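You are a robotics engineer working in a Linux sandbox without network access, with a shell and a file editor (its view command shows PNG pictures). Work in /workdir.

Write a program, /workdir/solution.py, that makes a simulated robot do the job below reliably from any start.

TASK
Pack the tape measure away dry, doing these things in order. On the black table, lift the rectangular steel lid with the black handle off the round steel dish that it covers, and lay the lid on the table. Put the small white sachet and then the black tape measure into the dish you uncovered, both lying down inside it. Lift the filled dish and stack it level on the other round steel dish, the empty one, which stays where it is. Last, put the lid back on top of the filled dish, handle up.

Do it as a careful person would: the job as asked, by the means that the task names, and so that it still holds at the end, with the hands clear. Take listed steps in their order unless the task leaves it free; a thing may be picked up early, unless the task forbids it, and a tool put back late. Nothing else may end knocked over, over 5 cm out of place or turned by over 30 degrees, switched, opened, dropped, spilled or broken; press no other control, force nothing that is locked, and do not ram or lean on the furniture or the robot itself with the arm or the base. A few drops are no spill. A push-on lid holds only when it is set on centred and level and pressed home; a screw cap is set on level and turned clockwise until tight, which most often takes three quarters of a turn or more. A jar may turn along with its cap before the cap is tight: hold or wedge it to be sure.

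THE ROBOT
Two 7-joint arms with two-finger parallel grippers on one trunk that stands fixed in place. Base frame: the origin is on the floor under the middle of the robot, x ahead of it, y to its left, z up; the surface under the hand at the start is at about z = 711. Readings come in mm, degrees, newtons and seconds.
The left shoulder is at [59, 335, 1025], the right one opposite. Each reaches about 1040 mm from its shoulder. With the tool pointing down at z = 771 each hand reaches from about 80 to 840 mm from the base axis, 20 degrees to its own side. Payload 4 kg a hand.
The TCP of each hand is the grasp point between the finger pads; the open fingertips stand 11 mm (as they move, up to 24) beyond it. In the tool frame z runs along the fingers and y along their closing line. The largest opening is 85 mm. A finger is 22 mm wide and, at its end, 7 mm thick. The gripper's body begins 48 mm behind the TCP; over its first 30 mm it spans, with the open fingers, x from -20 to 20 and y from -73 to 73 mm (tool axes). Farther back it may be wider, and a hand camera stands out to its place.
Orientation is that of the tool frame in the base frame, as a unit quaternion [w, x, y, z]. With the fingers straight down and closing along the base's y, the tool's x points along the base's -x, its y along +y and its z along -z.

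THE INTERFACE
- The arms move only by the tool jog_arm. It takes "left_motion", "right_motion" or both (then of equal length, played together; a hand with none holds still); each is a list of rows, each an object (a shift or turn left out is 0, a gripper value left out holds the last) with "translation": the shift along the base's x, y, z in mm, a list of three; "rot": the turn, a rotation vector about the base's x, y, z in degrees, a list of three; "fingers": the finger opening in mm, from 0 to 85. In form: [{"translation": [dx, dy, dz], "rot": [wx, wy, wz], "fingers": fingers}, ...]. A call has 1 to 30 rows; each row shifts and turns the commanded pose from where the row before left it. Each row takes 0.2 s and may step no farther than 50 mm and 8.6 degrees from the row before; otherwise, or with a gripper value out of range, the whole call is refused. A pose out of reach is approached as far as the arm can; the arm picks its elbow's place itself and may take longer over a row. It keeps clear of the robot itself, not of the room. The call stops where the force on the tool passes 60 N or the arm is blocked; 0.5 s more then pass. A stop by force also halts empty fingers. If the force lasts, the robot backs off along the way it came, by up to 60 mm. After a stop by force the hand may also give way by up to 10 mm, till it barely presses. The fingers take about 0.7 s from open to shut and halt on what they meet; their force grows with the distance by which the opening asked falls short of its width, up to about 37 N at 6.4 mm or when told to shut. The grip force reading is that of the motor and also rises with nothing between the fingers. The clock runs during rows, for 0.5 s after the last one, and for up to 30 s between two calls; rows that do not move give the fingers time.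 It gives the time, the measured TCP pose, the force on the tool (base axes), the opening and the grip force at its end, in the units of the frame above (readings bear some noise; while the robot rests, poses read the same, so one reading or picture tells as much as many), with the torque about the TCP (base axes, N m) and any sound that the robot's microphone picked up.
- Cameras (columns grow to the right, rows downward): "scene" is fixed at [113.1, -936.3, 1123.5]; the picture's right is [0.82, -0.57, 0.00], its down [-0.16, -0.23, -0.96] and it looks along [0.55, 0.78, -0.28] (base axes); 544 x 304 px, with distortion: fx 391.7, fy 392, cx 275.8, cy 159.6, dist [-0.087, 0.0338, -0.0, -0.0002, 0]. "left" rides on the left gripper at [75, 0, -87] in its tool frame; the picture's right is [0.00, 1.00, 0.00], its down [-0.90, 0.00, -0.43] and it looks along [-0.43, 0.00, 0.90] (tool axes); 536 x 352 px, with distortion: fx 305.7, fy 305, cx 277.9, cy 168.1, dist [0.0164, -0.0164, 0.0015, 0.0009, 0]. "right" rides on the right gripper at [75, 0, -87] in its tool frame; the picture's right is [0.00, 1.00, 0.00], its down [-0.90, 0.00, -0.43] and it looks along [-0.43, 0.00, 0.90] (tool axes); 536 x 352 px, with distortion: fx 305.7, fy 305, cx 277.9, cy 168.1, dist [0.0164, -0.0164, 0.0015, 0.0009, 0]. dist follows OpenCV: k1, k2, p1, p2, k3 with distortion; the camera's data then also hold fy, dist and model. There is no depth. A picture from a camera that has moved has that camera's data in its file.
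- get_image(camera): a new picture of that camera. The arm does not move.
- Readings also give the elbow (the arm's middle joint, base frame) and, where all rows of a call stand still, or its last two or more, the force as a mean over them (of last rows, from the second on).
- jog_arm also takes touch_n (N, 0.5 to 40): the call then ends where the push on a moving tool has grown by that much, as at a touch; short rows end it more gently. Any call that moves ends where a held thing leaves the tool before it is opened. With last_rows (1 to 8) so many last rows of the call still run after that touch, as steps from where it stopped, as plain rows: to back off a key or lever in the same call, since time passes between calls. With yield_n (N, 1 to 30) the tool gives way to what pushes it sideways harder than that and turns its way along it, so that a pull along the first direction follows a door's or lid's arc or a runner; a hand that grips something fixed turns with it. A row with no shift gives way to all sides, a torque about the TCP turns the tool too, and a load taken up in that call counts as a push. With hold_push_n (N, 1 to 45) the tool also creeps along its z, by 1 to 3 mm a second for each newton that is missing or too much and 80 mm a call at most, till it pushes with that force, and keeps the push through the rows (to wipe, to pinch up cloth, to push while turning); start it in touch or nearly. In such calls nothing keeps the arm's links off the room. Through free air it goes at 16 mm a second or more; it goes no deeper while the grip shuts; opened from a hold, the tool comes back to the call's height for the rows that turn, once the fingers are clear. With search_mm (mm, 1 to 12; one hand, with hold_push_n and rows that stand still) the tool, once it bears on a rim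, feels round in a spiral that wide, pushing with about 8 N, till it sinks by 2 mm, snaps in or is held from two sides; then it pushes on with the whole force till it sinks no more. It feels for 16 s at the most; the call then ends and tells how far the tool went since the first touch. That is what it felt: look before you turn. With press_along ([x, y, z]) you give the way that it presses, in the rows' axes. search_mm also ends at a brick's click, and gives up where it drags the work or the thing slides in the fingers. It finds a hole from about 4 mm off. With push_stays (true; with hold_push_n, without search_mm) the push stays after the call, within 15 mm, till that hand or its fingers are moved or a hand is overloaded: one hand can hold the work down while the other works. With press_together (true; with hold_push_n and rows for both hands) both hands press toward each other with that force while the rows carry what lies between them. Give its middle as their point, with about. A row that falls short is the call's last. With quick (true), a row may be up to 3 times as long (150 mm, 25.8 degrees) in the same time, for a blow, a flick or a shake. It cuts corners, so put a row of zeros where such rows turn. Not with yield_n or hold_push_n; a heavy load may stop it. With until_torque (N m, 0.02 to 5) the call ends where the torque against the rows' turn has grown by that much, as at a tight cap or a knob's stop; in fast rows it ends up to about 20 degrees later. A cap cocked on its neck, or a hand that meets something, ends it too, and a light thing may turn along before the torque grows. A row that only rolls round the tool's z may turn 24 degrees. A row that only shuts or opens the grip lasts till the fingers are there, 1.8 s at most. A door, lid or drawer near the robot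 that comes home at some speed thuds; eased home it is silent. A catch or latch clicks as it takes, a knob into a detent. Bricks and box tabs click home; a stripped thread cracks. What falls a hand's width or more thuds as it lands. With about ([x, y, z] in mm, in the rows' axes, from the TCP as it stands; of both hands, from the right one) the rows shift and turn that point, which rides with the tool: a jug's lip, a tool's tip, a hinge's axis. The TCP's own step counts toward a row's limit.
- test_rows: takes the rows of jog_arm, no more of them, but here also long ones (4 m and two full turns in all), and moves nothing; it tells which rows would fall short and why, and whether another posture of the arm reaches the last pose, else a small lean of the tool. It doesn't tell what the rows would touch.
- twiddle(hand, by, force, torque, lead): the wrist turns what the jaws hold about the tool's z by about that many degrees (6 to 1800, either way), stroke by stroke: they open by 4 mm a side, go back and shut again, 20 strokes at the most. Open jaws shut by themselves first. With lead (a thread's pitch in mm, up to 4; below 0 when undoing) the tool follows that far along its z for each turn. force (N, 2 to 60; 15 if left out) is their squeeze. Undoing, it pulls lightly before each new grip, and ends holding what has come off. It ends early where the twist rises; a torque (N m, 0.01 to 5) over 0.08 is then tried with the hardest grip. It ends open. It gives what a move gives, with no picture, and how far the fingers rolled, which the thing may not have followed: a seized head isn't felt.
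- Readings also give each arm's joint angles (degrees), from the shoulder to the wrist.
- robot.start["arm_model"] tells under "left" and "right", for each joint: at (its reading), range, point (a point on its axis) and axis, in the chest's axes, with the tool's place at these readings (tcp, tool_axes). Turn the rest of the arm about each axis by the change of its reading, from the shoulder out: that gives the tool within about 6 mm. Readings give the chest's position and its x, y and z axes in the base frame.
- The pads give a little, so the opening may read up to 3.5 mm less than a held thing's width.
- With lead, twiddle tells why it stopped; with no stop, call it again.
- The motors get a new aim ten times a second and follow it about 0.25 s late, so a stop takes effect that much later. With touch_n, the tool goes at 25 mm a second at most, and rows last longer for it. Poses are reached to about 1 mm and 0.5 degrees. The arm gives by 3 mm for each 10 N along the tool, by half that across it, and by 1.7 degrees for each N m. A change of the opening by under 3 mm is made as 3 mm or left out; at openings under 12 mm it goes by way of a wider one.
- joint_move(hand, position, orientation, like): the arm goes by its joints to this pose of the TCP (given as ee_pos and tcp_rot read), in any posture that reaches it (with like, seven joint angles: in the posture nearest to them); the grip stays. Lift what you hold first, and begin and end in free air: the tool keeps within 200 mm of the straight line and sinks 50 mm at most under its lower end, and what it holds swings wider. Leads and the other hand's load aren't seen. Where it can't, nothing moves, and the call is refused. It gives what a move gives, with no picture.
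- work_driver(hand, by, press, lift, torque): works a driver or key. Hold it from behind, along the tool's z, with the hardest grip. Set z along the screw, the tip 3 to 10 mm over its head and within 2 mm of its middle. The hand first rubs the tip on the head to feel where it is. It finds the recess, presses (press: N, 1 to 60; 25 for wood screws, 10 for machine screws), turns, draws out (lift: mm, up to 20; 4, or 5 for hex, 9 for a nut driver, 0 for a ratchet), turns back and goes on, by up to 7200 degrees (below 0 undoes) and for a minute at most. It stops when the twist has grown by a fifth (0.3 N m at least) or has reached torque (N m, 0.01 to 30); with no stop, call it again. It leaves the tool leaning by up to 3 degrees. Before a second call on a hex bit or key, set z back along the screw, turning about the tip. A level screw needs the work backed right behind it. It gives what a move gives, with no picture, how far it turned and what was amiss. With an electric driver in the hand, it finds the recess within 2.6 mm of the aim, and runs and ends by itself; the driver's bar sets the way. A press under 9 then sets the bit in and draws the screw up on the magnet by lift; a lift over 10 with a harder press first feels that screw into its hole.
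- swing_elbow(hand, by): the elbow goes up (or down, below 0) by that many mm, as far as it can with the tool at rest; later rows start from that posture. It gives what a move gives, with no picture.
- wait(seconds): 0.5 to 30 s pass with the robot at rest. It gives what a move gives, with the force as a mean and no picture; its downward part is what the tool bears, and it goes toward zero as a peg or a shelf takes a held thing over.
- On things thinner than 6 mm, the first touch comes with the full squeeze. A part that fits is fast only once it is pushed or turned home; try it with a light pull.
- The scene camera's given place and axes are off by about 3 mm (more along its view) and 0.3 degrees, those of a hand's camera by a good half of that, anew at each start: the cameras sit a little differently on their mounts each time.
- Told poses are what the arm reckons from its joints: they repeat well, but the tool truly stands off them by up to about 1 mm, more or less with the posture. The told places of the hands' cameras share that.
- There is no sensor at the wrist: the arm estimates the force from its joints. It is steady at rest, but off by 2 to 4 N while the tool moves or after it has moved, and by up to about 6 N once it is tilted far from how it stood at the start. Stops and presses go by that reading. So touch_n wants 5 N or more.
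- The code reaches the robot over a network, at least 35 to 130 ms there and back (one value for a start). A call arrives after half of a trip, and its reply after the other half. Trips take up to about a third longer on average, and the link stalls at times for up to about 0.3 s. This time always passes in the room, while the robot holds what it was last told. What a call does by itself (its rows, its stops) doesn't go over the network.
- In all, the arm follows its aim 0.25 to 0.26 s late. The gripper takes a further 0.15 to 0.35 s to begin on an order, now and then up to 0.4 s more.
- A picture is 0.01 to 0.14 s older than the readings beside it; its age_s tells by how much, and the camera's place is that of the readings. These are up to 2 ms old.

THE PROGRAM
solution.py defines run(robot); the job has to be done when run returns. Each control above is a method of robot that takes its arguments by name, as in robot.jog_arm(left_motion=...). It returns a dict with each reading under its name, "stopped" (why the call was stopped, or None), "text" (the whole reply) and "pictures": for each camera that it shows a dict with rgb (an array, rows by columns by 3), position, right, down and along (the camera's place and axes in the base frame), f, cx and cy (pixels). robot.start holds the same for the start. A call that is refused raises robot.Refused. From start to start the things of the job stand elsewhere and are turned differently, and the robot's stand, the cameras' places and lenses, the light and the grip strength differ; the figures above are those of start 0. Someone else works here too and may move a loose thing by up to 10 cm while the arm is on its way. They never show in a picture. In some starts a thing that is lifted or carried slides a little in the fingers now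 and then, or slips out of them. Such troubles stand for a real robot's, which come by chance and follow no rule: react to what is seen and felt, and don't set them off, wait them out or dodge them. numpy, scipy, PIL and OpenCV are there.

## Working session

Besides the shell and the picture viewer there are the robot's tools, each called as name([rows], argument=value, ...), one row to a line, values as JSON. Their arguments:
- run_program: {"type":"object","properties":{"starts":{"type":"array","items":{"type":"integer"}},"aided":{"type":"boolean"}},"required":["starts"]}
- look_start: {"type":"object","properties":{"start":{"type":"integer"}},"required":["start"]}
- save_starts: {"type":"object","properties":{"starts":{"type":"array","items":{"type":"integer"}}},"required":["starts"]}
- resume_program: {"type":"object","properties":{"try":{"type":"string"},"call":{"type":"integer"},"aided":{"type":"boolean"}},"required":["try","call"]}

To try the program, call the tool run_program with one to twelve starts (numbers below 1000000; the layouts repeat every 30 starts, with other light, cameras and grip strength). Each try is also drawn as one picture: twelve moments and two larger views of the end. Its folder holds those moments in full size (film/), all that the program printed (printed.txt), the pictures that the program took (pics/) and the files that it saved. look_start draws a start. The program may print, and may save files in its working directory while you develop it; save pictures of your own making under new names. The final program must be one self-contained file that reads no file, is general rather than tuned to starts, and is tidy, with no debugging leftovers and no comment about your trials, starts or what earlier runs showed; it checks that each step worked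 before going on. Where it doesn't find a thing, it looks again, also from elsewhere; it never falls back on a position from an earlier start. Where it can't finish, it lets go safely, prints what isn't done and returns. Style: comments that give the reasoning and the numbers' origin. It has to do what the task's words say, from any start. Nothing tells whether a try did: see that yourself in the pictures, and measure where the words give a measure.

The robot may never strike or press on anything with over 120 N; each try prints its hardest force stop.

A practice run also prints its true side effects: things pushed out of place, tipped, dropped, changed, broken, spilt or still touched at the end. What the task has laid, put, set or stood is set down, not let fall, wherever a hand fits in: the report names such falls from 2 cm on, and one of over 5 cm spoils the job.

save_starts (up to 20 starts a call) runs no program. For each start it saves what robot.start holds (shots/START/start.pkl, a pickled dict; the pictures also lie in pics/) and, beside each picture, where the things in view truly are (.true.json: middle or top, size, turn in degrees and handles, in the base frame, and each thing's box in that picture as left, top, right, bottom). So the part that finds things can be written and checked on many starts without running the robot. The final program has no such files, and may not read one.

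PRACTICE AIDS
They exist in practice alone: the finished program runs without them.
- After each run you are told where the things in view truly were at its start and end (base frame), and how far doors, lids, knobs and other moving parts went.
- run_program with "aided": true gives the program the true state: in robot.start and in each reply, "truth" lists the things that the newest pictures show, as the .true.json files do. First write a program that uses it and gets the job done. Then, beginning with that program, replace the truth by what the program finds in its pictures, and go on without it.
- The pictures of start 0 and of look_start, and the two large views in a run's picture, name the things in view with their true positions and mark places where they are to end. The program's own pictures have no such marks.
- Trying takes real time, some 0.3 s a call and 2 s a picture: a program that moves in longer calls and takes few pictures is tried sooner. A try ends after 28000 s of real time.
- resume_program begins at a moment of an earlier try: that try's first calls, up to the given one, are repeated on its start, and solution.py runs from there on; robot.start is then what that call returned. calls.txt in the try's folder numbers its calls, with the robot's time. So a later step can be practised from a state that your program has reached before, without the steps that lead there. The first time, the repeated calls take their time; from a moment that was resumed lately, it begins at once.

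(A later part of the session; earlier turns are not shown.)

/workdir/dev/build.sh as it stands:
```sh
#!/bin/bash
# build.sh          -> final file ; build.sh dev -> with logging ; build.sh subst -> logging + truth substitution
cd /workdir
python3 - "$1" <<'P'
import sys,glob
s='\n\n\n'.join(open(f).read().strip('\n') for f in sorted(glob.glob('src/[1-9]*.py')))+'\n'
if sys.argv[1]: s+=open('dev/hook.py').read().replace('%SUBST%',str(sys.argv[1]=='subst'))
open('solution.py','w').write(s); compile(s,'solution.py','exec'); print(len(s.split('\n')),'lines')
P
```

```bash
cd /workdir; cat src/30_arm.py src/40_plan.py
```

```text
# ---------------------------------------------------------------------------------------------
# The arms
# ---------------------------------------------------------------------------------------------

TOOL_DOWN = np.diag([1.0, -1.0, -1.0])
CAMERA_AT = np.array([75.0, 0.0, -87.0])        # in the tool frame, as the robot's data give it
CAMERA_ALONG = np.array([-0.43, 0.0, 0.903])
CAMERA_DOWN = np.array([-0.903, 0.0, -0.43])
OPEN = 85.0
CLEAR_Z = TABLE + 140       # an empty hand's TCP passes over all things of the job (up to 105 high)
SWING_Z = TABLE + 215       # a joint move may sink 50 mm and still clears the clutter (133 high)


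def tool_axes(pose):
    """Rotation matrices of one or many tool poses."""
    angles = np.asarray(pose, float)[..., 3:6] * [1, -1, 1]
    flat = Rotation.from_euler("ZYX", angles.reshape(-1, 3), degrees=True).as_matrix()
    return (flat @ TOOL_DOWN).reshape(*angles.shape[:-1], 3, 3)


def tool_pose(at, axes, heading):
    """The pose with this rotation matrix whose heading is within half a turn of the given one."""
    turn, pitch, roll = Rotation.from_matrix(axes @ TOOL_DOWN).as_euler("ZYX", degrees=True)
    return np.array([*at, heading + wrap(turn - heading), -pitch, roll])


def shifted(pose, by):
    pose = np.array(pose, float)
    pose[..., :3] += by
    return pose


def backed(pose, distance):
    """The pose drawn back along the fingers."""
    return shifted(pose, -distance * tool_axes(pose)[..., 2])


class Hand:
    """One arm. Postures are reckoned with the elbow straight up, which every transit restores."""

    def __init__(self, body, name):
        self.body, self.name = body, name
        self.side = 1 if name == "left" else -1
        start = body.robot.start
        model = start["arm_model"][name]
        joints = np.array(model["point"])
        self.shoulder = np.array([*joints[0, :2], joints[1, 2]]) + start["chest position"]
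        self.upper = np.linalg.norm(joints[3] - joints[1])
        self.fore = np.linalg.norm(joints[5] - joints[3])
        self.length = np.linalg.norm(model["tcp"] - joints[5])
        self.rest = np.array([420.0, self.side * 400.0, 1010.0, -self.side * 70.0, 0.0, 0.0])
        self.asked = OPEN

    def read(self, key):
        return self.body.reading[f"{self.name}_{key}"]

    @property
    def opening(self):
        return self.read("width")

    @property
    def pose(self):
        """The measured pose. Of the headings a full turn apart, it is the one that joint 7 tells."""
        w, x, y, z = self.read("tcp_rot")
        at = np.array(self.read("ee_pos"))
        wound = self.bearing(at) - self.side * self.read("joint angles")[6]
        return tool_pose(at, Rotation.from_quat([x, y, z, w]).as_matrix(), wound)

    def bearing(self, points):
        d = np.asarray(points)[..., :2] - self.shoulder[:2]
        return np.degrees(np.arctan2(d[..., 1], d[..., 0]))

    def unwound(self, poses):
        """The same poses with their headings within half a turn of the arm's direction."""
        poses = np.array(poses, float)
        bearing = self.bearing(poses)
        poses[..., 3] = bearing + wrap(poses[..., 3] - bearing)
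        return poses

    def posture(self, poses):
        """Joint angles for these poses, and how far the wrist then is from the shoulder."""
        poses = np.asarray(poses, float)
        axes = tool_axes(poses)
        wrist = poses[..., :3] - self.length * axes[..., 2] - self.shoulder
        span = np.linalg.norm(wrist, axis=-1)
        a, b = self.upper, self.fore
        c = np.clip(span, a - b + 1, a + b - 0.01)
        turn = np.arctan2(wrist[..., 1], wrist[..., 0])
        elbow = np.pi - np.arccos((a * a + b * b - c * c) / (2 * a * b))
        lift = np.arccos(wrist[..., 2] / span) - np.arccos((a * a + c * c - b * b) / (2 * a * c))
        forearm = Rotation.from_euler("ZY", np.stack([turn, lift + elbow], -1).reshape(-1, 2))
        m = np.swapaxes(forearm.as_matrix().reshape(axes.shape), -1, -2) @ axes
        joints = [-self.side * turn, lift, np.zeros_like(turn), elbow,
                  self.side * np.arctan2(m[..., 1, 2], m[..., 0, 2]),
                  np.arccos(np.clip(m[..., 2, 2], -1, 1)),
                  self.side * np.arctan2(-m[..., 2, 1], m[..., 2, 0])]
        return np.degrees(np.stack(joints, -1)), span

    def strain(self, poses):
        """0 for an easy pose, growing toward the joints' ends and the wrist's singular place
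        (joint 6 at 0), infinite beyond. The margins leave room for the arm's own elbow drift."""
        q, span = self.posture(poses)
        full = self.upper + self.fore
        total = 0.0
        for value, easy, end in ((span, full - 30, full - 2.5), (q[..., 3], 128, 141),
                                 (q[..., 5], 35, 12), (q[..., 5], 100, 113),
                                 (np.abs(q[..., 4]), 65, 110), (np.abs(q[..., 6]), 105, 160)):
            part = np.maximum((value - easy) / (end - easy), 0)
            total = total + np.where(part > 1, np.inf, part ** 2)
        return total

    def path_strain(self, start, ends):
        """The worst strain on the straight ways from one pose to each of the others."""
        share = np.linspace(0, 1, 7)[:, None, None]
        return self.strain(start + share * (np.atleast_2d(ends) - start)).max(0)

    def rows(self, poses, step, turn):
        """jog_arm rows from the present pose through these, of at most `step` mm, `turn` degrees."""
        rows, here = [], self.pose
        for goal in poses:
            change = np.asarray(goal, float) - here
            count = max(np.linalg.norm(change[:3]) / step, np.abs(change[3:]).sum() / turn, 1)
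            way = here + np.linspace(0, 1, int(np.ceil(count)) + 1)[:, None] * change
            axes = tool_axes(way)
            turns = Rotation.from_matrix(axes[1:] @ np.swapaxes(axes[:-1], 1, 2))
            rows += [{"translation": t.tolist(), "rot": r.tolist()}
                     for t, r in zip(np.diff(way[:, :3], axis=0), turns.as_rotvec(degrees=True))]
            here = way[-1]
        return rows

    def jog(self, rows, **options):
        """Play the rows; returns why the robot stopped early, or None."""
        for i in range(0, len(rows), 30):
            stopped = self.body.call("jog_arm", **{f"{self.name}_motion": rows[i:i + 30]}, **options)
            if stopped:
                return stopped
        return None

    def off(self, pose):
        """Distance and angle between the hand and a pose."""
        here = self.pose
        turn = Rotation.from_matrix(tool_axes(pose) @ tool_axes(here).T)
        return np.linalg.norm(here[:3] - pose[:3]), np.degrees(turn.magnitude())

    def move(self, *poses, step=40.0, turn=8.0, opening=None, **options):
        """Go through the poses in straight lines; not arriving is a Trouble."""
        rows = self.rows(poses, step, turn)
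        if opening is not None:
            rows[0]["fingers"] = float(opening)
        stopped = self.jog(rows, **options)
        if not stopped and self.off(poses[-1])[0] > 2:     # rows count from the aim, not the place
            stopped = self.jog(self.rows(poses[-1:], step, turn), **options)
        distance, angle = self.off(poses[-1])
        if stopped or distance > 5 or angle > 3:
            raise Trouble(f"the {self.name} hand did not arrive: {stopped or 'out of reach'}")

    def trim(self, pose):
        """Take out the millimetre or two by which a longer move misses."""
        distance, angle = self.off(pose)
        if distance > 0.9 or angle > 0.6:
            self.move(pose)

    def feel(self, pose, force=6.0):
        """Creep toward the pose until the hand or its load touches something. Returns how far
        short of the pose that was, or None without a touch. The force reading is off by up to
        4 N while moving, so a touch is at least 6 N, and it counts once it repeats."""
        last = np.inf
        while self.jog(self.rows([pose], 4.0, 2.0), touch_n=force):
            short = self.off(pose)[0]
            if last - short < 4:
                return short
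            last = short
        if self.off(pose)[0] > 5:
            raise Trouble(f"the {self.name} hand cannot reach so far")
        return None

    def grip(self, opening):
        self.asked = opening
        self.jog([{"fingers": float(opening)}])

    def view(self):
        picture = self.body.robot.get_image(camera=self.name)["pictures"][self.name]
        return View(picture, self.pose[:3], tool_axes(self.pose), self.opening)

    def follows(self, *poses):
        """Whether the robot's own solver gets through these poses from its present posture."""
        rows = self.rows(poses, 150.0, 25.0)[:30]
        reply = self.body.robot.test_rows(**{f"{self.name}_motion": rows})
        return "fall short" not in reply["text"]

    def raised(self, pose, height):
        """The pose lifted to at least that height, and drawn in as far as the reach then needs."""
        pose = shifted(pose, max(height - pose[2], 0) * UP)
        inward = -heading_vector(self.bearing(pose))
        while self.posture(pose)[1] > self.upper + self.fore - 8:
            pose = shifted(pose, 8 * inward)
        return pose

    def swing_to(self, pose):
        """A joint move to the pose that ends with the elbow up."""
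        x, y, z, w = Rotation.from_matrix(tool_axes(pose)).as_quat().tolist()
        stopped = self.body.call("joint_move", hand=self.name, position=pose[:3].tolist(),
                                 orientation=[w, x, y, z], like=self.posture(pose)[0].tolist())
        if stopped:
            raise Trouble(f"the {self.name} arm was stopped: {stopped}")

    def travel(self, pose, opening=OPEN):
        """Bring the empty hand to a pose, passing over everything on the table."""
        pose, here = self.unwound(pose), self.pose
        drift = np.abs(self.posture(here)[0] - self.read("joint angles"))[[2, 4, 6]].max()
        way = [self.raised(here, CLEAR_Z), self.raised(pose, CLEAR_Z), pose]
        if (drift < 25 and np.abs(pose - here)[3] < 60
                and np.isfinite(self.path_strain(way[0], way[1])[0]) and self.follows(*way)):
            self.move(*way[:1])
            self.move(*way[1:], opening=opening)
            return
        if here[2] < SWING_Z - 5:
            self.jog(self.rows([way[0], self.raised(here, SWING_Z)], 40.0, 8.0))
            if self.pose[2] < CLEAR_Z:
                raise Trouble(f"the {self.name} hand cannot rise")
        self.swing_to(self.raised(pose, SWING_Z))
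        self.move(*way[1:], opening=opening)

    def park(self):
        if self.off(self.rest)[0] > 20:
            self.travel(self.rest)

    def go(self, pose, opening=OPEN):
        """Only one hand is over the table at a time."""
        self.body.other(self).park()
        self.travel(pose, opening)


class Body:
    """The robot with its latest readings."""

    def __init__(self, robot):
        self.robot, self.reading = robot, robot.start
        self.hands = [Hand(self, "left"), Hand(self, "right")]

    def other(self, hand):
        return self.hands[hand is self.hands[0]]

    def call(self, control, **arguments):
        try:
            self.reading = getattr(self.robot, control)(**arguments)
        except self.robot.Refused as refusal:
            raise Trouble(f"{control} was refused: {refusal}") from None
        return self.reading["stopped"]


# ---------------------------------------------------------------------------------------------
# Choosing grips and places
# ---------------------------------------------------------------------------------------------

APPROACH = 75.0     # from this far back along the fingers the gripped point is in mid-picture
OVER = 18.0         # what is carried passes this far above the highest thing in its way
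WALL_HOLD = 26.0    # how far the pads reach down the dish's wall


@dataclass
class Grip:
    """How a kind of thing is held: the opening on the way in; the openings asked for in turn until
    the fingers halt on it; the readings that mean it is held; the opening to let go; the room the
    hand needs; and how far the thing is carried between two looks at it."""
    wide: float
    asked: tuple
    holds: tuple
    loose: float
    room: float
    leg: float


GRIPS = {
    "lid": Grip(32.0, (0.0,), (4.0, 14.0), 28.0, 3.0, 110.0),
    # Asking for 4 mm under its length or its width holds the sachet without the full squeeze.
    "sachet": Grip(60.0, (36.0, 28.0), (29.0, 52.0), 50.0, 3.0, np.inf),
    "tape": Grip(78.0, (0.0,), (49.0, 72.0), 68.0, 2.0, np.inf),
    # A dish that slides in the fingers sags, and would drag what it passes over. Short legs keep
    # that under the 50 mm by which other things may end out of place.
    "dish": Grip(20.0, (0.0,), (2.0, 11.0), 16.0, 0.0, 45.0),
}


def hand_points(opening):
    """Points on the hand's outside, in the tool frame: pads, links, body, wrist and camera."""
    half, tip = opening / 2, fingertip(opening)
    finger = np.vstack([grid([-11, 0, 11], [half, half + 7], tip - np.array([0, 12, 24, 36])),
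                        grid([-14, 14], [half + 18], [tip - 42]),
                        grid([-20, 0, 20], [half + 31], [tip - 58, tip - 80])])
    ring = 42 * heading_vector(np.arange(0, 360, 45))
    return np.vstack([finger, finger * [1, -1, 1], grid([-20, 20], [-35, 0, 35], [-48, -63]),
                      ring - 78 * UP, ring - 130 * UP, ring - 190 * UP,
                      CAMERA_AT + grid([-20, 20], [-22, 22], [-15, 15])])


def in_base(poses, points):
    """Tool-frame points in the base frame, for each pose."""
    poses = np.asarray(poses, float)
    return points @ np.swapaxes(tool_axes(poses), -1, -2) + poses[..., None, :3]


def box_gap(points, length, width, height):
    over = np.abs(points - height / 2 * UP) - np.array([length, width, height]) / 2
    return np.linalg.norm(np.maximum(over, 0), axis=-1) + np.minimum(over.max(-1), 0)


def gap(thing, points):
    """Distance from points to a thing. A dish counts as solid under its wall, not under its floor."""
    p = thing.to_local(points)
    if thing.kind == "dish":
        r, z = np.hypot(p[..., 0], p[..., 1]), p[..., 2]
        wall = np.clip((z - FLOOR_Z) / (RIM_Z - FLOOR_Z), 0, 1) * (RIM_R - FLOOR_R) + FLOOR_R - 2
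        beside = np.maximum(wall - r, r - RIM_R)
        return np.where(z > RIM_Z, np.hypot(np.maximum(beside, 0), z - RIM_Z), beside)
    if thing.kind == "lid":
        return np.minimum(box_gap(p, *LID_SIZE, LID_PLATE),
                          box_gap(p, 2 * BAR_HALF + BAR_WIDTH, BAR_WIDTH, LID_BAR + BAR_WIDTH / 2))
    return box_gap(p, *(SACHET_SIZE if thing.kind == "sachet" else TAPE_SIZE))


def crowding(points, things, least, enough=8.0):
    """A cost for each set of points: 0 with `enough` more room than `least`, infinite under it."""
    room = np.full(points.shape[:-2], np.inf)
    for thing in things:
        room = np.minimum(room, gap(thing, points).min(-1))
    return np.where(room < least, np.inf, np.clip(1 - (room - least) / enough, 0, 1) ** 2)


def pinch_poses(point, angles, width, depth, lowest):
    """Poses that have `point` between the pads, `depth` short of the fingertips, lifted where a
    corner of the opened or closing fingertips would come below the height `lowest`."""
    poses = np.hstack([np.tile(point, (len(angles), 1)), angles])
    poses = backed(poses, fingertip(width) - depth)
    corners = grid([-11, 11], [-width / 2 - 16, width / 2 + 16], [fingertip(width)])
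    low = in_base(poses, corners)[..., 2].min(-1)
    return shifted(poses, np.maximum(lowest - low, 0)[:, None] * UP)


def rolled_first(angles):
    """Tool angles for rows of heading, pitch and roll in which the hand is rolled first and then
    pitched about its closing line, so that the pads stay parallel to the heading."""
    turns = Rotation.from_euler("ZXY", angles[:, [0, 2, 1]] * [1, 1, -1], degrees=True)
    return turns.as_euler("ZYX", degrees=True) * [1, -1, 1]


def grasps(thing):
    """Poses that grip a level thing, each with a cost. Leaning hands reach farther, but cost more."""
    if thing.kind == "lid":
        # Across the bar, which lies 17 mm up the pads so that a small slide does not lose it.
        # The bar is round, so the hand may lean about it as well as along it.
        angles = grid([thing.yaw, thing.yaw + 180], np.arange(0, 51, 5), np.arange(-35, 36, 7))
        poses = pinch_poses(thing.at + LID_BAR * UP, rolled_first(angles), BAR_WIDTH, 17,
                            thing.at[2] + LID_PLATE + 4)
        return poses, angles[:, 1] / 30 + np.abs(angles[:, 2]) / 15
    if thing.kind == "sachet":
        # By two opposite edges, fingertips on the table. A pitched finger meets the 4 mm edge
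        # with its lower corner only, so that corner goes beside the sachet's middle, or at the
        # end of the arm's reach nearer to its end.
        options = grid(thing.yaw + np.arange(0, 360, 7.5), [0, *np.arange(15, 67, 3)], [0], [0, 6, 11])
        angles, nearer = options[:, :3], options[:, 3]
        askew = np.abs(wrap(angles[:, 0] - thing.yaw, 90))
        lengthwise = np.abs(wrap(angles[:, 0] - thing.yaw, 180)) < 45
        pitch = np.radians(angles[:, 1])
        poses = pinch_poses(thing.at, angles, SACHET_SIZE[0], 0, thing.at[2])
        ahead = np.where(pitch > 0, 11 * np.cos(pitch) - 1.5 / np.tan(pitch + 1e-6), 0) - nearer
        return (shifted(poses, ahead[:, None] * heading_vector(angles[:, 0])),
                angles[:, 1] / 30 + (askew / 18) ** 2 + 0.3 * lengthwise + (nearer / 5) ** 2)
    if thing.kind == "tape":
        # Along the belt clip the pads meet two plain faces. Across it one pad would bear on the
        # lock slide, and on one diagonal on the hook; those are for a tape out of easier reach.
        angles = grid(thing.yaw + np.arange(0, 360, 7.5), np.arange(0, 61, 5), [0, -7, 7, -14, 14])
        closing = wrap(angles[:, 0] - 90 - thing.yaw, 180)
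        awkward = np.interp(closing, [-90, -75, -60, -22, -15, -7, 0, 7, 15, 30, 60, 75, 90],
                            [7, 8, 14, 14, 2, 0.5, 0, 0.5, 2, 8, 9, 8, 7])
        poses = pinch_poses(thing.at + 15 * UP, rolled_first(angles), TAPE_SIZE[0], 11, thing.at[2] + 4)
        return poses, angles[:, 1] / 30 + (angles[:, 2] / 9) ** 2 + awkward
    # The dish by its wall, the pads parallel to it. The filled dish weighs about 5 N, 70 mm from
    # the pads; a weak grip of 20 N bears that moment only over most of the wall's 30 mm.
    where, flip, pitch = grid(np.arange(0, 360, 10), [-1, 1], [0, 10, 20, 30]).T
    angles = rolled_first(np.stack([where + 90 * flip, pitch, flip * WALL_LEAN], -1))
    rim = thing.at + (RIM_R - 2) * heading_vector(where) + RIM_Z * UP
    depth = (WALL_HOLD - 11 * np.sin(np.radians(pitch))) / np.cos(np.radians(pitch))
    return backed(np.hstack([rim, angles]), (fingertip(5.0) - depth)[:, None]), pitch / 10


def goals_at(point):
    """Goals are rows of x, y, z, yaw, cost: here one place, turned any way."""
    return grid(*np.reshape(point, (3, 1)), np.arange(0, 360, 10), [0])


def goals_on_table(kind, table, things, place_cost):
    """Places that lie wholly on bare table and leave the hands room at the other things."""
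    chart, room = table
    half = np.abs(outline(kind)).max(0)[:2]
    # Points at most 18 mm apart: with 10 mm of room at each, nothing lies between them.
    foot = grid(*(np.linspace(-h, h, int(h / 9) + 2) for h in half), [0])
    if kind == "dish":
        foot = foot[np.linalg.norm(foot, axis=1) < RIM_R]
    spots = chart.points(TABLE)[::8, ::8][room[::8, ::8] > half.min() / 2]
    cost = np.repeat(place_cost(spots), 12)
    spots, yaw = np.repeat(spots, 12, 0), np.tile(np.arange(0, 180, 15), len(spots))
    margin = sample(room, chart.cells(spin(foot, yaw[:, None]) + spots[:, None])).min(1)
    ok = (margin > 10) & np.isfinite(cost)
    spots, yaw, cost, margin = spots[ok], yaw[ok], cost[ok], margin[ok]
    foot = spin(foot, yaw[:, None]) + spots[:, None]
    cost += (2 * np.clip(1 - (margin - 10) / 25, 0, 1) ** 2
             + 5 * crowding(foot, [thing.grounded for thing in things], 8, 55))
    goals = np.column_stack([spots, yaw, cost])[np.argsort(cost)[:200]]
    return np.vstack([goals, goals + [0, 0, 0, 180, 0]])


def stretch(hand, points):
    """How hard it is for the hand to work 40 mm over each point."""
    return np.min([hand.strain(np.column_stack([points + 40 * UP, hand.bearing(points),
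                                                np.tile([pitch, 0], (len(points), 1))])) + pitch / 30
                   for pitch in (0, 15, 30, 45)], 0)


def onward_cost(hands, spots, target):
    """For each spot, how hard it is to take a thing from there to the target with one hand."""
    return (np.linalg.norm(spots - target.at, axis=1) / 400
            + np.min([stretch(hand, spots) + np.minimum(stretch(hand, target.at[None]), 20)
                      for hand in hands], 0))


def goals_inside(kind, dish, others):
    """Places on the dish's floor. The tape is higher than the wall, so it must not lie on the
    sachet: the sachet goes toward the wall, and the tape beside it, off the middle, where it
    leaves the lid leaning least."""
    wanted, radii = (35.0, [28, 35]) if kind == "sachet" else (23.0, [5, 11, 17, 23])
    radius, where, yaw = grid(radii, np.arange(0, 360, 30), np.arange(0, 360, 15)).T
    at = dish.at + radius[:, None] * heading_vector(where) + FLOOR_Z * UP
    foot = spin(outline(kind), yaw[:, None]) + at[:, None] + 2 * UP
    cost = (((radius - wanted) / 10) ** 2 + crowding(foot, [dish], 1.5, 4.0)
            + 2 * crowding(foot, others, 2.0))
    return np.column_stack([at, yaw, cost])[np.isfinite(cost)]


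def carried(pose, thing, goals):
    """The tool poses that bring a thing, held at `pose`, to each goal, keeping it level."""
    turn = goals[:, 3] - thing.yaw
    return np.column_stack([goals[:, :3] + spin(pose[:3] - thing.at, turn), pose[3] + turn,
                            np.tile(pose[4:], (len(goals), 1))])


def moved_with(pose, before, after):
    """The tool pose that stands to the thing `after` as `pose` does to the thing `before`."""
    return tool_pose(after.to_base(before.to_local(pose[:3])),
                     after.axes @ before.axes.T @ tool_axes(pose), pose[3])


@dataclass
class Plan:
    cost: float
    hand: Hand
    pick: np.ndarray
    place: np.ndarray
    goal: np.ndarray


def plan_place(hand, pick, thing, goals, others, height):
    """The best goal for a thing that is held at `pick` and carried with its foot at `height`."""
    places = hand.unwound(carried(pick, thing, goals))
    cost = goals[:, 4] + hand.strain(places) + np.abs(places[:, 3] - pick[3]) / 150
    ok = np.flatnonzero(np.isfinite(cost))
    if len(ok):
        grip = GRIPS[thing.kind]
        cost[ok] += crowding(in_base(places[ok], hand_points(grip.loose)), others, grip.room)
        ok = np.argsort(cost)[:60]
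        above = shifted(places[ok], (height - goals[ok, 2:3]) * UP)
        total = cost[ok] + hand.path_strain(shifted(pick, (height - thing.at[2]) * UP), above)
        best = np.argmin(total)
        if np.isfinite(total[best]):
            return Plan(total[best], hand, pick, places[ok[best]], goals[ok[best]])
    return None


def plan_transfer(hands, thing, goals, near_pick, near_place, height, extra_cost):
    """The cheapest hand, grip and goal. Grips are tried from the cheapest on, until one alone
    costs more than the best whole plan so far."""
    grip, options = GRIPS[thing.kind], []
    poses, base_cost = grasps(thing)
    for hand in hands:
        picks = hand.unwound(poses)
        cost = base_cost + np.maximum(hand.strain(picks), hand.strain(backed(picks, APPROACH)))
        picks, cost = picks[np.isfinite(cost)], cost[np.isfinite(cost)]
        if len(picks):
            shell = hand_points(grip.wide)
            points = in_base(picks, np.vstack([shell, shell - APPROACH / 2 * UP]))
            cost += crowding(points, near_pick, grip.room) + extra_cost(picks, points)
            options += [(c, hand, p) for c, p in zip(cost, picks) if np.isfinite(c)]
    best = None
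    for cost, hand, pick in sorted(options, key=lambda option: option[0]):
        if best and cost >= best.cost:
            break
        plan = plan_place(hand, pick, thing, goals, near_place, height)
        if plan and (not best or cost + plan.cost < best.cost):
            best = replace(plan, cost=cost + plan.cost)
    return best


def view_poses(hand, point, distance, slant):
    """Poses from which the hand's camera has `point` a little above mid-picture, clear of the
    fingers, from about that distance and that angle off the vertical; each with a cost."""
    angles = grid(np.arange(0, 360, 15), np.arange(-25, 86, 10), np.arange(-45, 46, 15))
    poses = np.hstack([np.zeros((len(angles), 3)), angles])
    axes = tool_axes(poses)
    sight = axes @ (CAMERA_ALONG - 0.12 * CAMERA_DOWN)
    sight /= np.linalg.norm(sight, axis=1, keepdims=True)
    poses[:, :3] = point - distance * sight - axes @ CAMERA_AT
    poses = hand.unwound(poses)
    cost = hand.strain(poses) + ((np.degrees(np.arccos(-sight[:, 2])) - slant) / 12) ** 2
    ok = np.isfinite(cost) & (poses[:, 2] > CLEAR_Z - 15)
    return poses[ok], cost[ok]
```

```bash
cd /workdir; cat src/50_sight.py
```

```text
# ---------------------------------------------------------------------------------------------
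# Keeping track of the things
# ---------------------------------------------------------------------------------------------

KINDS = {"lid": "lid", "dish": "dish", "spare": "dish", "sachet": "sachet", "tape": "tape"}
CONTENTS = ("tape", "sachet")
MOVED = 120.0       # someone may move a thing by 100 mm; it is looked for this far round
LID_RISE = 4.0      # the tape's clip stands 5 mm over the rim and props the lid's middle up by this


class Scene:
    """Where the things are, as far as the hand cameras have shown. The dish is the one that the
    lid covers at the start, the spare is the other one."""

    def __init__(self, body):
        self.body = body
        self.known = {}         # name: where it was last seen
        self.table = None       # the chart of the bare table
        self.mistaken = []      # finds that a closer look did not bear out

    # --- what the known places mean ----------------------------------------------------------

    def others(self, *names):
        return [thing for name, thing in self.known.items() if name not in names]

    def seen(self, name):
        """The dish is at first only presumed, under the lid."""
        return name in self.known and self.known[name].score > 0

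    def inside(self, name):
        """Whether it lies flat on the dish's floor."""
        if name not in self.known or "dish" not in self.known:
            return False
        thing, dish = self.known[name], self.known["dish"]
        x, y, z = dish.to_local(thing.at)
        return (np.hypot(x, y) < FLOOR_R - 10 and abs(z - FLOOR_Z) < 8
                and np.hypot(*(thing.lean - dish.lean)) < 12)

    def riders(self, name):
        """The things that go along with it."""
        return [n for n in CONTENTS if name == "dish" and self.inside(n)]

    def under(self, name, cover):
        """Whether one thing is hidden by the other."""
        low, high = self.known.get(name), self.known.get(cover)
        return bool(low and high and high.at[2] > low.at[2] + 7 and high.apart(low) < 60)

    def lid_aside(self):
        lid = self.known["lid"]
        return lid.at[2] < TABLE + 8 and lid.tilt < 6

    def nested(self):
        dish = self.known.get("dish")
        return self.under("spare", "dish") and dish.at[2] < TABLE + FLOOR_Z + 8 and dish.tilt < 12

    def covered(self):
        lid, dish = self.known["lid"], self.known["dish"]
        return lid.apart(dish) < 8 and abs(lid.at[2] - dish.at[2] - RIM_Z - LID_RISE) < 8 and lid.tilt < 9

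    def update(self, name, thing):
        """Note a thing's new place; what lies in it goes along."""
        last = self.known.get(name)
        for rider in self.riders(name):
            self.known[rider] = self.known[rider].following(last.at, thing.at, thing.axes @ last.axes.T)
        self.known[name] = thing

    # --- finding things in pictures ----------------------------------------------------------

    def rests(self, name, low, high):
        """Where the thing may rest within a box: height, corners, and the thing that bears it."""
        yield TABLE, low, high, None
        if name == "lid":
            yield TABLE + RIM_Z, low, high, None
        if name == "lid" and self.nested():
            yield TABLE + FLOOR_Z + RIM_Z + LID_RISE, low, high, None
        bearers = {"dish": ["spare"], "sachet": ["dish", "spare", "lid"], "tape": ["dish", "spare", "lid"]}
        for bearer in bearers.get(name, []):
            thing = self.known.get(bearer)
            rise, reach = (LID_PLATE, 100) if bearer == "lid" else (FLOOR_Z, 55)
            if thing and np.all((low - reach < thing.at[:2]) & (thing.at[:2] < high + reach)):
                yield thing.at[2] + rise, thing.at[:2] - reach, thing.at[:2] + reach, bearer

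    def fits(self, name, views, box):
        """The best few level fits in each view, on each thing that may bear it, with the shape
        and the view that were used. The camera's errors differ from view to view by more than an
        edge's width, so the views are not pooled."""
        kind, last = KINDS[name], self.known.get(name)
        for z, low, high, bearer in self.rests(name, *box):
            shape = SHAPES["sachet on steel" if name == "sachet" and bearer else kind]
            above = [t for n, t in self.known.items() if n not in (name, bearer) and name != "lid"
                     and t.at[2] + HEIGHTS[t.kind] > z + 5 and not self.under(n, bearer)]
            for view in (view.without(above) for view in views):
                guesses = search(kind, shape, view, z, low, high)
                if last and abs(last.at[2] - z) < 7:
                    guesses.append(replace(last.level, at=np.array([*last.at[:2], z])))
                for guess in guesses:
                    fit = refine(guess, view, (3, 3, 0, 3, 0, 0), shape)
                    if name == "sachet" and not bearer:
                        fit.score *= paper_likeness(fit, view)
                    if self.possible(name, fit):
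                        yield fit, shape, view

    def possible(self, name, fit):
        """A leaning thing is propped up, not sunk into the table, and a dish in the very place of
        the spare is the spare."""
        spare, flat = self.known.get("spare"), fit.at[2] < TABLE + 6
        lowest = fit.to_base(0.7 * outline(fit.kind))[:, 2].min()
        return (lowest > TABLE - 5 and fit.tilt < (1 if flat else 40)
                and not (name == "dish" and flat and spare and fit.apart(spare) < RIM_R)
                and all(fit.apart(wrong) > 25 for wrong in self.mistaken))

    def leaning(self, name, fits):
        """The best of the level fits, or a leaning one that scores clearly better. A slight lean
        is common; a wide one, after a fall, is only tried when nothing level fits well."""
        level, shape, view = fits[0]
        best, tries = level, [(level, view, (3,) * 6, level.score + (0.1 if name == "tape" else 0.03))]
        if level.score < shape.enough + 0.12:
            needed = max(level.score + 0.15, shape.enough + 0.08)
            tries += [(fit, view, (8, 8, 10, 8, 12, 12), needed) for fit, _, view in fits[:4]]
        for guess, view, spread, needed in tries:
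            fit = refine(guess, view, spread)
            if fit.score > max(best.score, needed) and fit.tilt > 1.5 and self.possible(name, fit):
                best = fit
        return best

    def locate(self, name, views, anywhere=False, level=False):
        """Find the thing in these views, near where it last was or anywhere; True if found."""
        last = self.known.get(name)
        box = WORK_AREA if anywhere or not last else (last.at[:2] - MOVED, last.at[:2] + MOVED)
        fits = sorted(self.fits(name, views, box), reverse=True, key=lambda f: (
            f[0].score - f[1].enough + 0.05 * bool(last and f[0].apart(last) < 8)))
        if not fits:
            return False
        best, shape, _ = fits[0]
        if name != "sachet" and not level:
            best = self.leaning(name, fits)
        if best.score < shape.enough:
            return False
        if last:
            best.yaw = last.yaw + wrap(best.yaw - last.yaw, shape.period)
        self.update(name, best)
        if name == "lid" and best.at[2] > TABLE + 30 and not self.seen("dish"):
            self.known["dish"] = Thing("dish", best.grounded.at)
        if last and best.apart(last) > 8:
            for rider in self.riders(name):     # it may have been turned as well
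                self.locate(rider, views)
        return True

    # --- taking the pictures -----------------------------------------------------------------

    def look_at(self, point, distance=300.0, slant=8.0, unlike=None):
        """A view of the point by the hand that gets there most easily; with `unlike`, from
        another side than that view."""
        options = []
        for hand in self.body.hands:
            poses, cost = view_poses(hand, point, distance, slant)
            change = poses - hand.pose
            cost += np.linalg.norm(change[:, :3], axis=1) / 300 + np.abs(change[:, 3:]).sum(1) / 120
            if unlike:
                apart = np.linalg.norm(in_base(poses, CAMERA_AT[None])[:, 0] - unlike.position, axis=1)
                cost += 8 * np.clip(1 - apart / (0.6 * distance), 0, 1)
            options += [(c, hand, pose) for c, pose in zip(cost, poses)]
        if not options:
            raise Trouble("no hand can look there")
        _, hand, pose = min(options, key=lambda option: option[0])
        hand.go(pose)
        return hand.view()

    def survey(self, aside=0.0):
        """Six overlapping views of the whole table from 430 mm up, shifted by `aside`."""
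        views = []
        for hand, y in zip(self.body.hands, (210, -110)):
            for x, pitch in ((470, 25), (640, 25), (790, 33)):
                hand.go(np.array([x - aside, y + aside, 1030, 0, pitch, 0]))
                views.append(hand.view())
        return views

    def look_near(self, name):
        """Look for a thing from above its last place, then from the side; the view that showed it."""
        point, view = self.known[name].at, None
        for distance, slant in ((300 if name == "lid" else 260, 8), (340, 28)):
            view = self.look_at(point, distance, slant, view)
            if self.locate(name, [view]):
                return view
        return None

    def seek(self, name):
        """Look for a thing near its last place, then all over the table from two sets of places.
        What a survey finds has to be borne out from nearer by. Returns the view that showed it."""
        view = self.look_near(name) if name in self.known else None
        if view:
            return view
        before = dict(self.known)
        try:
            for aside in (0, 70):
                views = self.survey(aside)
                while len(self.mistaken) < 4 and self.locate(name, views, anywhere=True):
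                    view = self.look_near(name)
                    if view:
                        return view
                    self.mistaken.append(self.known.pop(name))
                    self.known.update(before)
        finally:
            self.mistaken.clear()
        raise Trouble(f"the {name} is not to be seen")

    def review(self, names):
        """Look at these things again, unless the lid hides them. One view shows a dish's contents."""
        view = None
        for name in names:
            if self.under(name, "lid") or view and self.inside(name) and self.locate(name, [view]):
                continue
            try:
                view = self.seek(name)
            except Trouble:
                # A sachet that was in the dish and is nowhere else has got under the tape.
                if not (name == "sachet" and self.inside(name)):
                    raise

    def take_stock(self):
        """Survey the table: the things of the job, and the room between them."""
        views = self.survey()
        for name in ("lid", "spare", "sachet", "tape"):
            if not self.locate(name, views, anywhere=True) and name in ("lid", "spare"):
                self.seek(name)
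        self.table = free_table(views, self.others())
```

```bash
cd /workdir; cat src/60_job.py; dev/build.sh dev
```

```text
# ---------------------------------------------------------------------------------------------
# The job
# ---------------------------------------------------------------------------------------------

class Job:
    def __init__(self, robot):
        self.body = Body(robot)
        self.scene = Scene(self.body)
        self.known = self.scene.known
        self.doubtful = []      # things to be looked at before the next step is chosen
        self.redo = set()       # things to be taken and set down again even if they lie right
        self.presses = 0

    # --- planning ----------------------------------------------------------------------------

    def carry_height(self, name):
        """Foot height that clears a dish's rim, and the tape and the stack where they are higher."""
        others = self.scene.others(name, *self.scene.riders(name))
        return max([TABLE + RIM_Z] + [thing.at[2] + HEIGHTS[thing.kind] for thing in others]) + OVER

    def beside_goal(self, name):
        """What the hand must keep off when it sets the thing down."""
        return self.scene.others(name, *self.scene.riders(name), *(["spare"] if name == "dish" else []))

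    def plan(self, name, goals):
        """The best way to take the thing to one of the goals, or None."""
        thing = self.known[name]
        chart, room = self.scene.table

        def grip_cost(picks, points):
            if name == "dish":      # the nearer the tape, the less its weight pulls at the grip
                return np.linalg.norm(picks[:, :2] - self.known["tape"].at[:2], axis=1) / 15
            near_clutter = np.clip(1 - sample(room, chart.cells(points)) / 10, 0, 1)
            return 4 * (near_clutter * (points[..., 2] < TABLE + 25)).max(1) * (thing.at[2] < TABLE + 5)

        beside = [t for n, t in self.known.items() if n != name and not self.scene.under(n, name)]
        return plan_transfer(self.body.hands, thing.level, goals, beside, self.beside_goal(name),
                             self.carry_height(name), grip_cost)

    def table_goals(self, name, place_cost):
        others = self.scene.others(name, *self.scene.riders(name))
        return goals_on_table(KINDS[name], self.scene.table, others, place_cost)

    # --- taking hold -------------------------------------------------------------------------

    def reach_for(self, name, goals):
        """Bring a hand to just short of the grip, following the thing if it has been moved.
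        Returns the hand and the pose in which to grip."""
        confirmed = False
        for _ in range(5):
            before, plan = self.known[name], self.plan(name, goals())
            if not plan:
                raise Trouble(f"no hand can take the {name} from where it is to where it belongs")
            pose = moved_with(plan.pick, before.level, before)
            plan.hand.go(backed(pose, APPROACH), GRIPS[before.kind].wide)
            if not self.scene.locate(name, [plan.hand.view()]) and not confirmed:
                self.scene.review([name] + self.scene.riders(name))
                confirmed = self.known[name].apart(before) < 5     # it only shows badly from here
                continue
            after = self.known[name]
            if np.linalg.norm(after.at - before.at) < 8 and abs(after.yaw - before.yaw) < 7:
                return plan.hand, moved_with(plan.pick, before.level, after)
        raise Trouble(f"the {name} does not stay in one place")

    def pick(self, name, hand, pose):
        """Go the last stretch by feel, see that the thing is still there, and grip."""
        grip = GRIPS[KINDS[name]]
        hand.move(backed(pose, 50), step=15.0)
        hand.trim(backed(pose, 50))
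        short = hand.feel(pose)
        if short is None and name == "sachet":      # 4 mm thick: the fingertips feel for the table
            short = hand.feel(shifted(pose, -16 * UP))
            short = short and short - 16
        if short is not None:
            if short > 13:
                raise Trouble(f"a finger met something on the way to the {name}")
            # Closing fingertips swing forward, so a hand that touched down has to rise by that.
            swing = (fingertip(grip.holds[0]) - fingertip(grip.wide)) * -tool_axes(pose)[2, 2]
            hand.jog([{"translation": [0, 0, swing + (0 if name == "sachet" else 2)]}])
        # From so near, a thing in its place scores over 0.6 and a moved one under 0.25.
        if self.fit_near(name, hand.view()).score < 0.35:
            raise Trouble(f"the {name} is no longer under the hand")
        for opening in grip.asked:
            hand.grip(opening)
            if self.holds(name, hand):
                return
        raise Trouble(f"the {name} is not between the fingers")

    def fit_near(self, name, view, pool=None):
        """The best fit within a few millimetres and degrees of the known place, or of the pool."""
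        thing = self.known[name]
        on_steel = name == "sachet" and thing.at[2] > TABLE + 5
        view = view.without([self.known[rider] for rider in self.scene.riders(name)])
        return refine(thing, view, (2,) * 6 if pool is None else (3,) * 6,
                      SHAPES["sachet on steel"] if on_steel else None, pool)

    def holds(self, name, hand):
        low, high = GRIPS[KINDS[name]].holds
        return max(low, hand.asked + 1.5) < hand.opening < high

    # --- carrying ----------------------------------------------------------------------------

    @contextmanager
    def bearing(self, name, hand):
        """Round a move with a load: keep track of the load, and make sure it is still held."""
        before = hand.pose
        try:
            yield
        finally:
            turn = tool_axes(hand.pose) @ tool_axes(before).T
            self.scene.update(name, self.known[name].following(before[:3], hand.pose[:3], turn))
            if not self.holds(name, hand):
                self.redo.add(name)
                raise Trouble(f"the {name} slipped out of the fingers")

    def has_slid(self, name, hand, view):
        """Whether the thing sits clearly otherwise in the fingers than it did; if so, notes how.
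        Fits at this range stray by up to 5 degrees and 10 mm, and the touch takes up that much."""
        held = self.known[name]
        if name == "sachet":
            return False
        firm = self.fit_near(name, view)
        slid = self.fit_near(name, view, slides(held, hand.pose[:3], tool_axes(hand.pose)))
        far = np.hypot(*(slid.lean - held.lean)) > 7 or np.linalg.norm(slid.at - held.at) > 12
        if far and slid.score > max(firm.score + 0.08, SHAPES[held.kind].enough):
            self.scene.update(name, slid)
            return True
        return name == "dish" and max(firm.score, slid.score) < 0.35

    def carry(self, name, hand, pose):
        """Carry the thing to the pose in legs, with a look after each. Returns the last view, or
        None as soon as the thing has slid."""
        start = hand.pose
        way = pose - start
        length = max(np.linalg.norm(way[:3]), RIM_R * np.radians(abs(way[3])))
        legs = 1 if np.hypot(*way[:2]) < 15 else int(length / GRIPS[KINDS[name]].leg) + 1
        for leg in range(legs):
            with self.bearing(name, hand):
                hand.move(start + way * (leg + 1) / legs, step=22.0, turn=6.0)
            view = hand.view()
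            if self.has_slid(name, hand, view):
                if name == "dish":      # what is left of the hold cannot keep it level
                    raise Trouble("the dish slid in the fingers")
                return None
        return view

    def lower(self, name, hand, pose, early):
        """Lower the thing by feel. True if it came to rest at the pose, or up to `early` mm sooner."""
        with self.bearing(name, hand):
            hand.trim(np.array([*pose[:2], hand.pose[2], *pose[3:]]))
            short = hand.feel(shifted(pose, -10 * UP))
        return short is not None and short < 10 + early

    def deliver(self, name, hand, goals, onto, early):
        """Take the held thing to a goal and set it down there. It is planned anew, and levelled,
        whenever it has slid or the thing `onto` turns out to stand elsewhere."""
        for _ in range(6):
            held, target, height = self.known[name], self.known[onto], self.carry_height(name)
            level = moved_with(hand.pose, held, held.level)
            plan = plan_place(hand, level, held.level, goals(), self.beside_goal(name), height)
            if not plan:
                break
            view = (self.carry(name, hand, shifted(level, (height - held.at[2]) * UP))
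                    and self.carry(name, hand, shifted(plan.place, (height - plan.goal[2]) * UP)))
            if view:
                self.scene.locate(onto, [view], level=True)     # if the load hides it, the touch tells
                if self.known[onto].apart(target) < 5 and self.lower(name, hand, plan.place, early):
                    return
        raise Trouble(f"the {name} did not come to rest in its place")

    def set_aside(self, name, hand):
        """Set the held thing down, as it hangs, on the nearest place that will bear it."""
        held = self.known[name]
        sag = np.abs(outline(held.kind)).max() * np.sin(np.radians(held.tilt))
        height = self.carry_height(name) + sag

        def way(spots):
            return np.linalg.norm((spots[:, :3] - held.at)[:, :2], axis=1) / 12

        goals = self.table_goals(name, way)
        if name == "dish":
            nest = goals_at(self.known["spare"].at + FLOOR_Z * UP)
            goals = np.vstack([goals, np.column_stack([nest[:, :4], way(nest)])])
        plan = plan_place(hand, hand.pose, held, goals, self.beside_goal(name), height)
        with suppress(Trouble), self.bearing(name, hand):
            if plan and np.hypot(*(plan.goal[:2] - held.at[:2])) > 20:
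                hand.move(shifted(hand.pose, (height - held.at[2]) * UP),
                          shifted(plan.place, (height - plan.goal[2]) * UP), step=22.0, turn=6.0)
        with suppress(Trouble), self.bearing(name, hand):
            # 12 N is enough to swing a sagging thing back in the fingers until it stands flat.
            hand.feel(shifted(hand.pose, (TABLE - self.known[name].at[2] - sag - 10) * UP), 12.0)

    def let_go(self, name, hand):
        """Open, and draw the fingers out the way they point."""
        wider = hand.opening + 9 * self.holds(name, hand)
        hand.grip(np.clip(wider, GRIPS[KINDS[name]].loose, OPEN))
        hand.jog(hand.rows([backed(hand.pose, 30)], 8.0, 8.0))
        hand.jog(hand.rows([hand.raised(backed(hand.pose, 30), CLEAR_Z)], 30.0, 8.0))

    def transfer(self, name, goals, onto, early):
        """Move a thing to one of the `goals()`, which depend on where the thing `onto` is. If no
        one grip serves at both ends, it goes as far as a handier place on the table."""
        self.redo.discard(name)
        if not self.plan(name, goals()):
            goals = partial(self.table_goals, name,
                            partial(onward_cost, self.body.hands, target=self.known[onto]))
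        hand, pose = self.reach_for(name, goals)
        try:
            self.pick(name, hand, pose)
            self.deliver(name, hand, goals, onto, early)
        except Trouble:
            if self.holds(name, hand):
                self.set_aside(name, hand)
            raise
        finally:
            self.let_go(name, hand)

    # --- the steps ---------------------------------------------------------------------------

    def uncover(self):
        """The lid goes where it is easy to take on to the spare, out of the filled dish's way."""
        def place_cost(spots):
            dish, spare = self.known["dish"], self.known["spare"]
            off_path = np.min([np.linalg.norm(spots - point, axis=1)
                               for point in np.linspace(dish.at, spare.at, 9)], 0)
            return (onward_cost(self.body.hands, spots, spare)
                    + 3 * np.clip(1 - off_path / (RIM_R + LID_SIZE[0] / 2), 0, 1))

        self.doubtful = ["lid"]
        self.transfer("lid", partial(self.table_goals, "lid", place_cost), "dish", 18)

    def pack(self, name):
        def goals():
            packed = [self.known[n] for n in self.scene.riders("dish") if n != name]
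            return goals_inside(name, self.known["dish"].level, packed)

        self.scene.review([name] if self.scene.inside("sachet") else ["dish", name])
        if name == "sachet" and self.scene.inside("tape"):
            self.redo.add("tape")       # the tape goes in after the sachet
        self.doubtful = ["dish", name]
        self.transfer(name, goals, "dish", 8 if name == "sachet" else 14)

    def stack(self):
        """The outer finger meets the spare's wall when the dish is 12 mm short of its seat, and
        the dish slides the rest. On the spare's rim it would touch 28 mm short."""
        self.scene.seek("spare")
        self.doubtful = ["dish", *CONTENTS]
        self.transfer("dish", lambda: goals_at(self.known["spare"].at + FLOOR_Z * UP), "spare", 20)

    def press_level(self):
        """A dish that wedged on its way into the spare is seated by pressing its high side, along
        the wall so that the stack does not tip; 14 N at first, harder if that does not do it."""
        self.presses += 1
        self.doubtful = ["dish"]
        dish = self.known["dish"]
        high = dish.at[:2] - RIM_R * dish.axes[:2, 2] / np.linalg.norm(dish.axes[:2, 2])
        poses, cost = grasps(dish.level)
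        poses = backed(poses, WALL_HOLD)
        cost += (np.linalg.norm(poses[:, :2] - high, axis=1) / 20) ** 2
        _, hand, pose = min(((c, hand, pose) for hand in self.body.hands for c, pose in
                             zip(cost + hand.strain(hand.unwound(poses)), hand.unwound(poses))),
                            key=lambda option: option[0])
        hand.go(backed(pose, APPROACH), 0.0)
        self.scene.locate("dish", [hand.view()])
        pose = shifted(pose, self.known["dish"].grounded.at - dish.grounded.at)
        hand.move(backed(pose, 25), step=15.0)
        hand.jog(hand.rows([backed(pose, -14)], 4.0, 2.0), touch_n=6.0 + 8 * self.presses)
        hand.move(backed(pose, APPROACH), step=15.0)

    def cover(self):
        self.doubtful = ["lid", "dish"]
        self.transfer("lid", lambda: goals_at(self.known["dish"].at + (RIM_Z + LID_RISE) * UP), "dish", 16)

    def open_steps(self):
        """The steps that the things' places do not show as done, in their order, with their words."""
        scene = self.scene
        if not scene.table:
            return [(scene.take_stock, "finding the things, and all that follows")]
        loose = [name for name in ("sachet", "tape") if not scene.inside(name) or name in self.redo]
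        stacked = scene.nested()
        steps = []
        if (loose or not stacked) and (not scene.lid_aside() or "lid" in self.redo):
            steps.append((self.uncover, "laying the lid on the table"))
        steps += [(partial(self.pack, name), f"putting the {name} into the dish") for name in loose]
        if not stacked:
            steps.append((self.stack, "stacking the dish on the other one"))
        elif scene.lid_aside() and self.known["dish"].tilt > 2.2 and self.presses < 3:
            steps.append((self.press_level, "seating the dish level"))
        if steps or not scene.covered() or "lid" in self.redo:
            steps.append((self.cover, "putting the lid back on"))
        return steps

    def work(self):
        """Look at what the last step changed, then do the first step that is open, until none is.
        The same trouble six times over is taken to be lasting."""
        troubles = []
        for _ in range(40):
            try:
                self.scene.review(self.doubtful)
                self.doubtful = []
                steps = self.open_steps()
                if not steps:
                    return
                steps[0][0]()
            except Trouble as trouble:
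                print(f"Trouble: {trouble}.")
                troubles.append(str(trouble))
                if troubles.count(str(trouble)) == 6:
                    return


def run(robot):
    job = Job(robot)
    job.work()
    for hand in job.body.hands:
        with suppress(Trouble):
            hand.park()
    undone = [words for _, words in job.open_steps()] + [f"checking the {name}" for name in job.doubtful]
    print(f"Not done: {'; '.join(undone)}." if undone else "The tape measure is packed away.")
1594 lines
```

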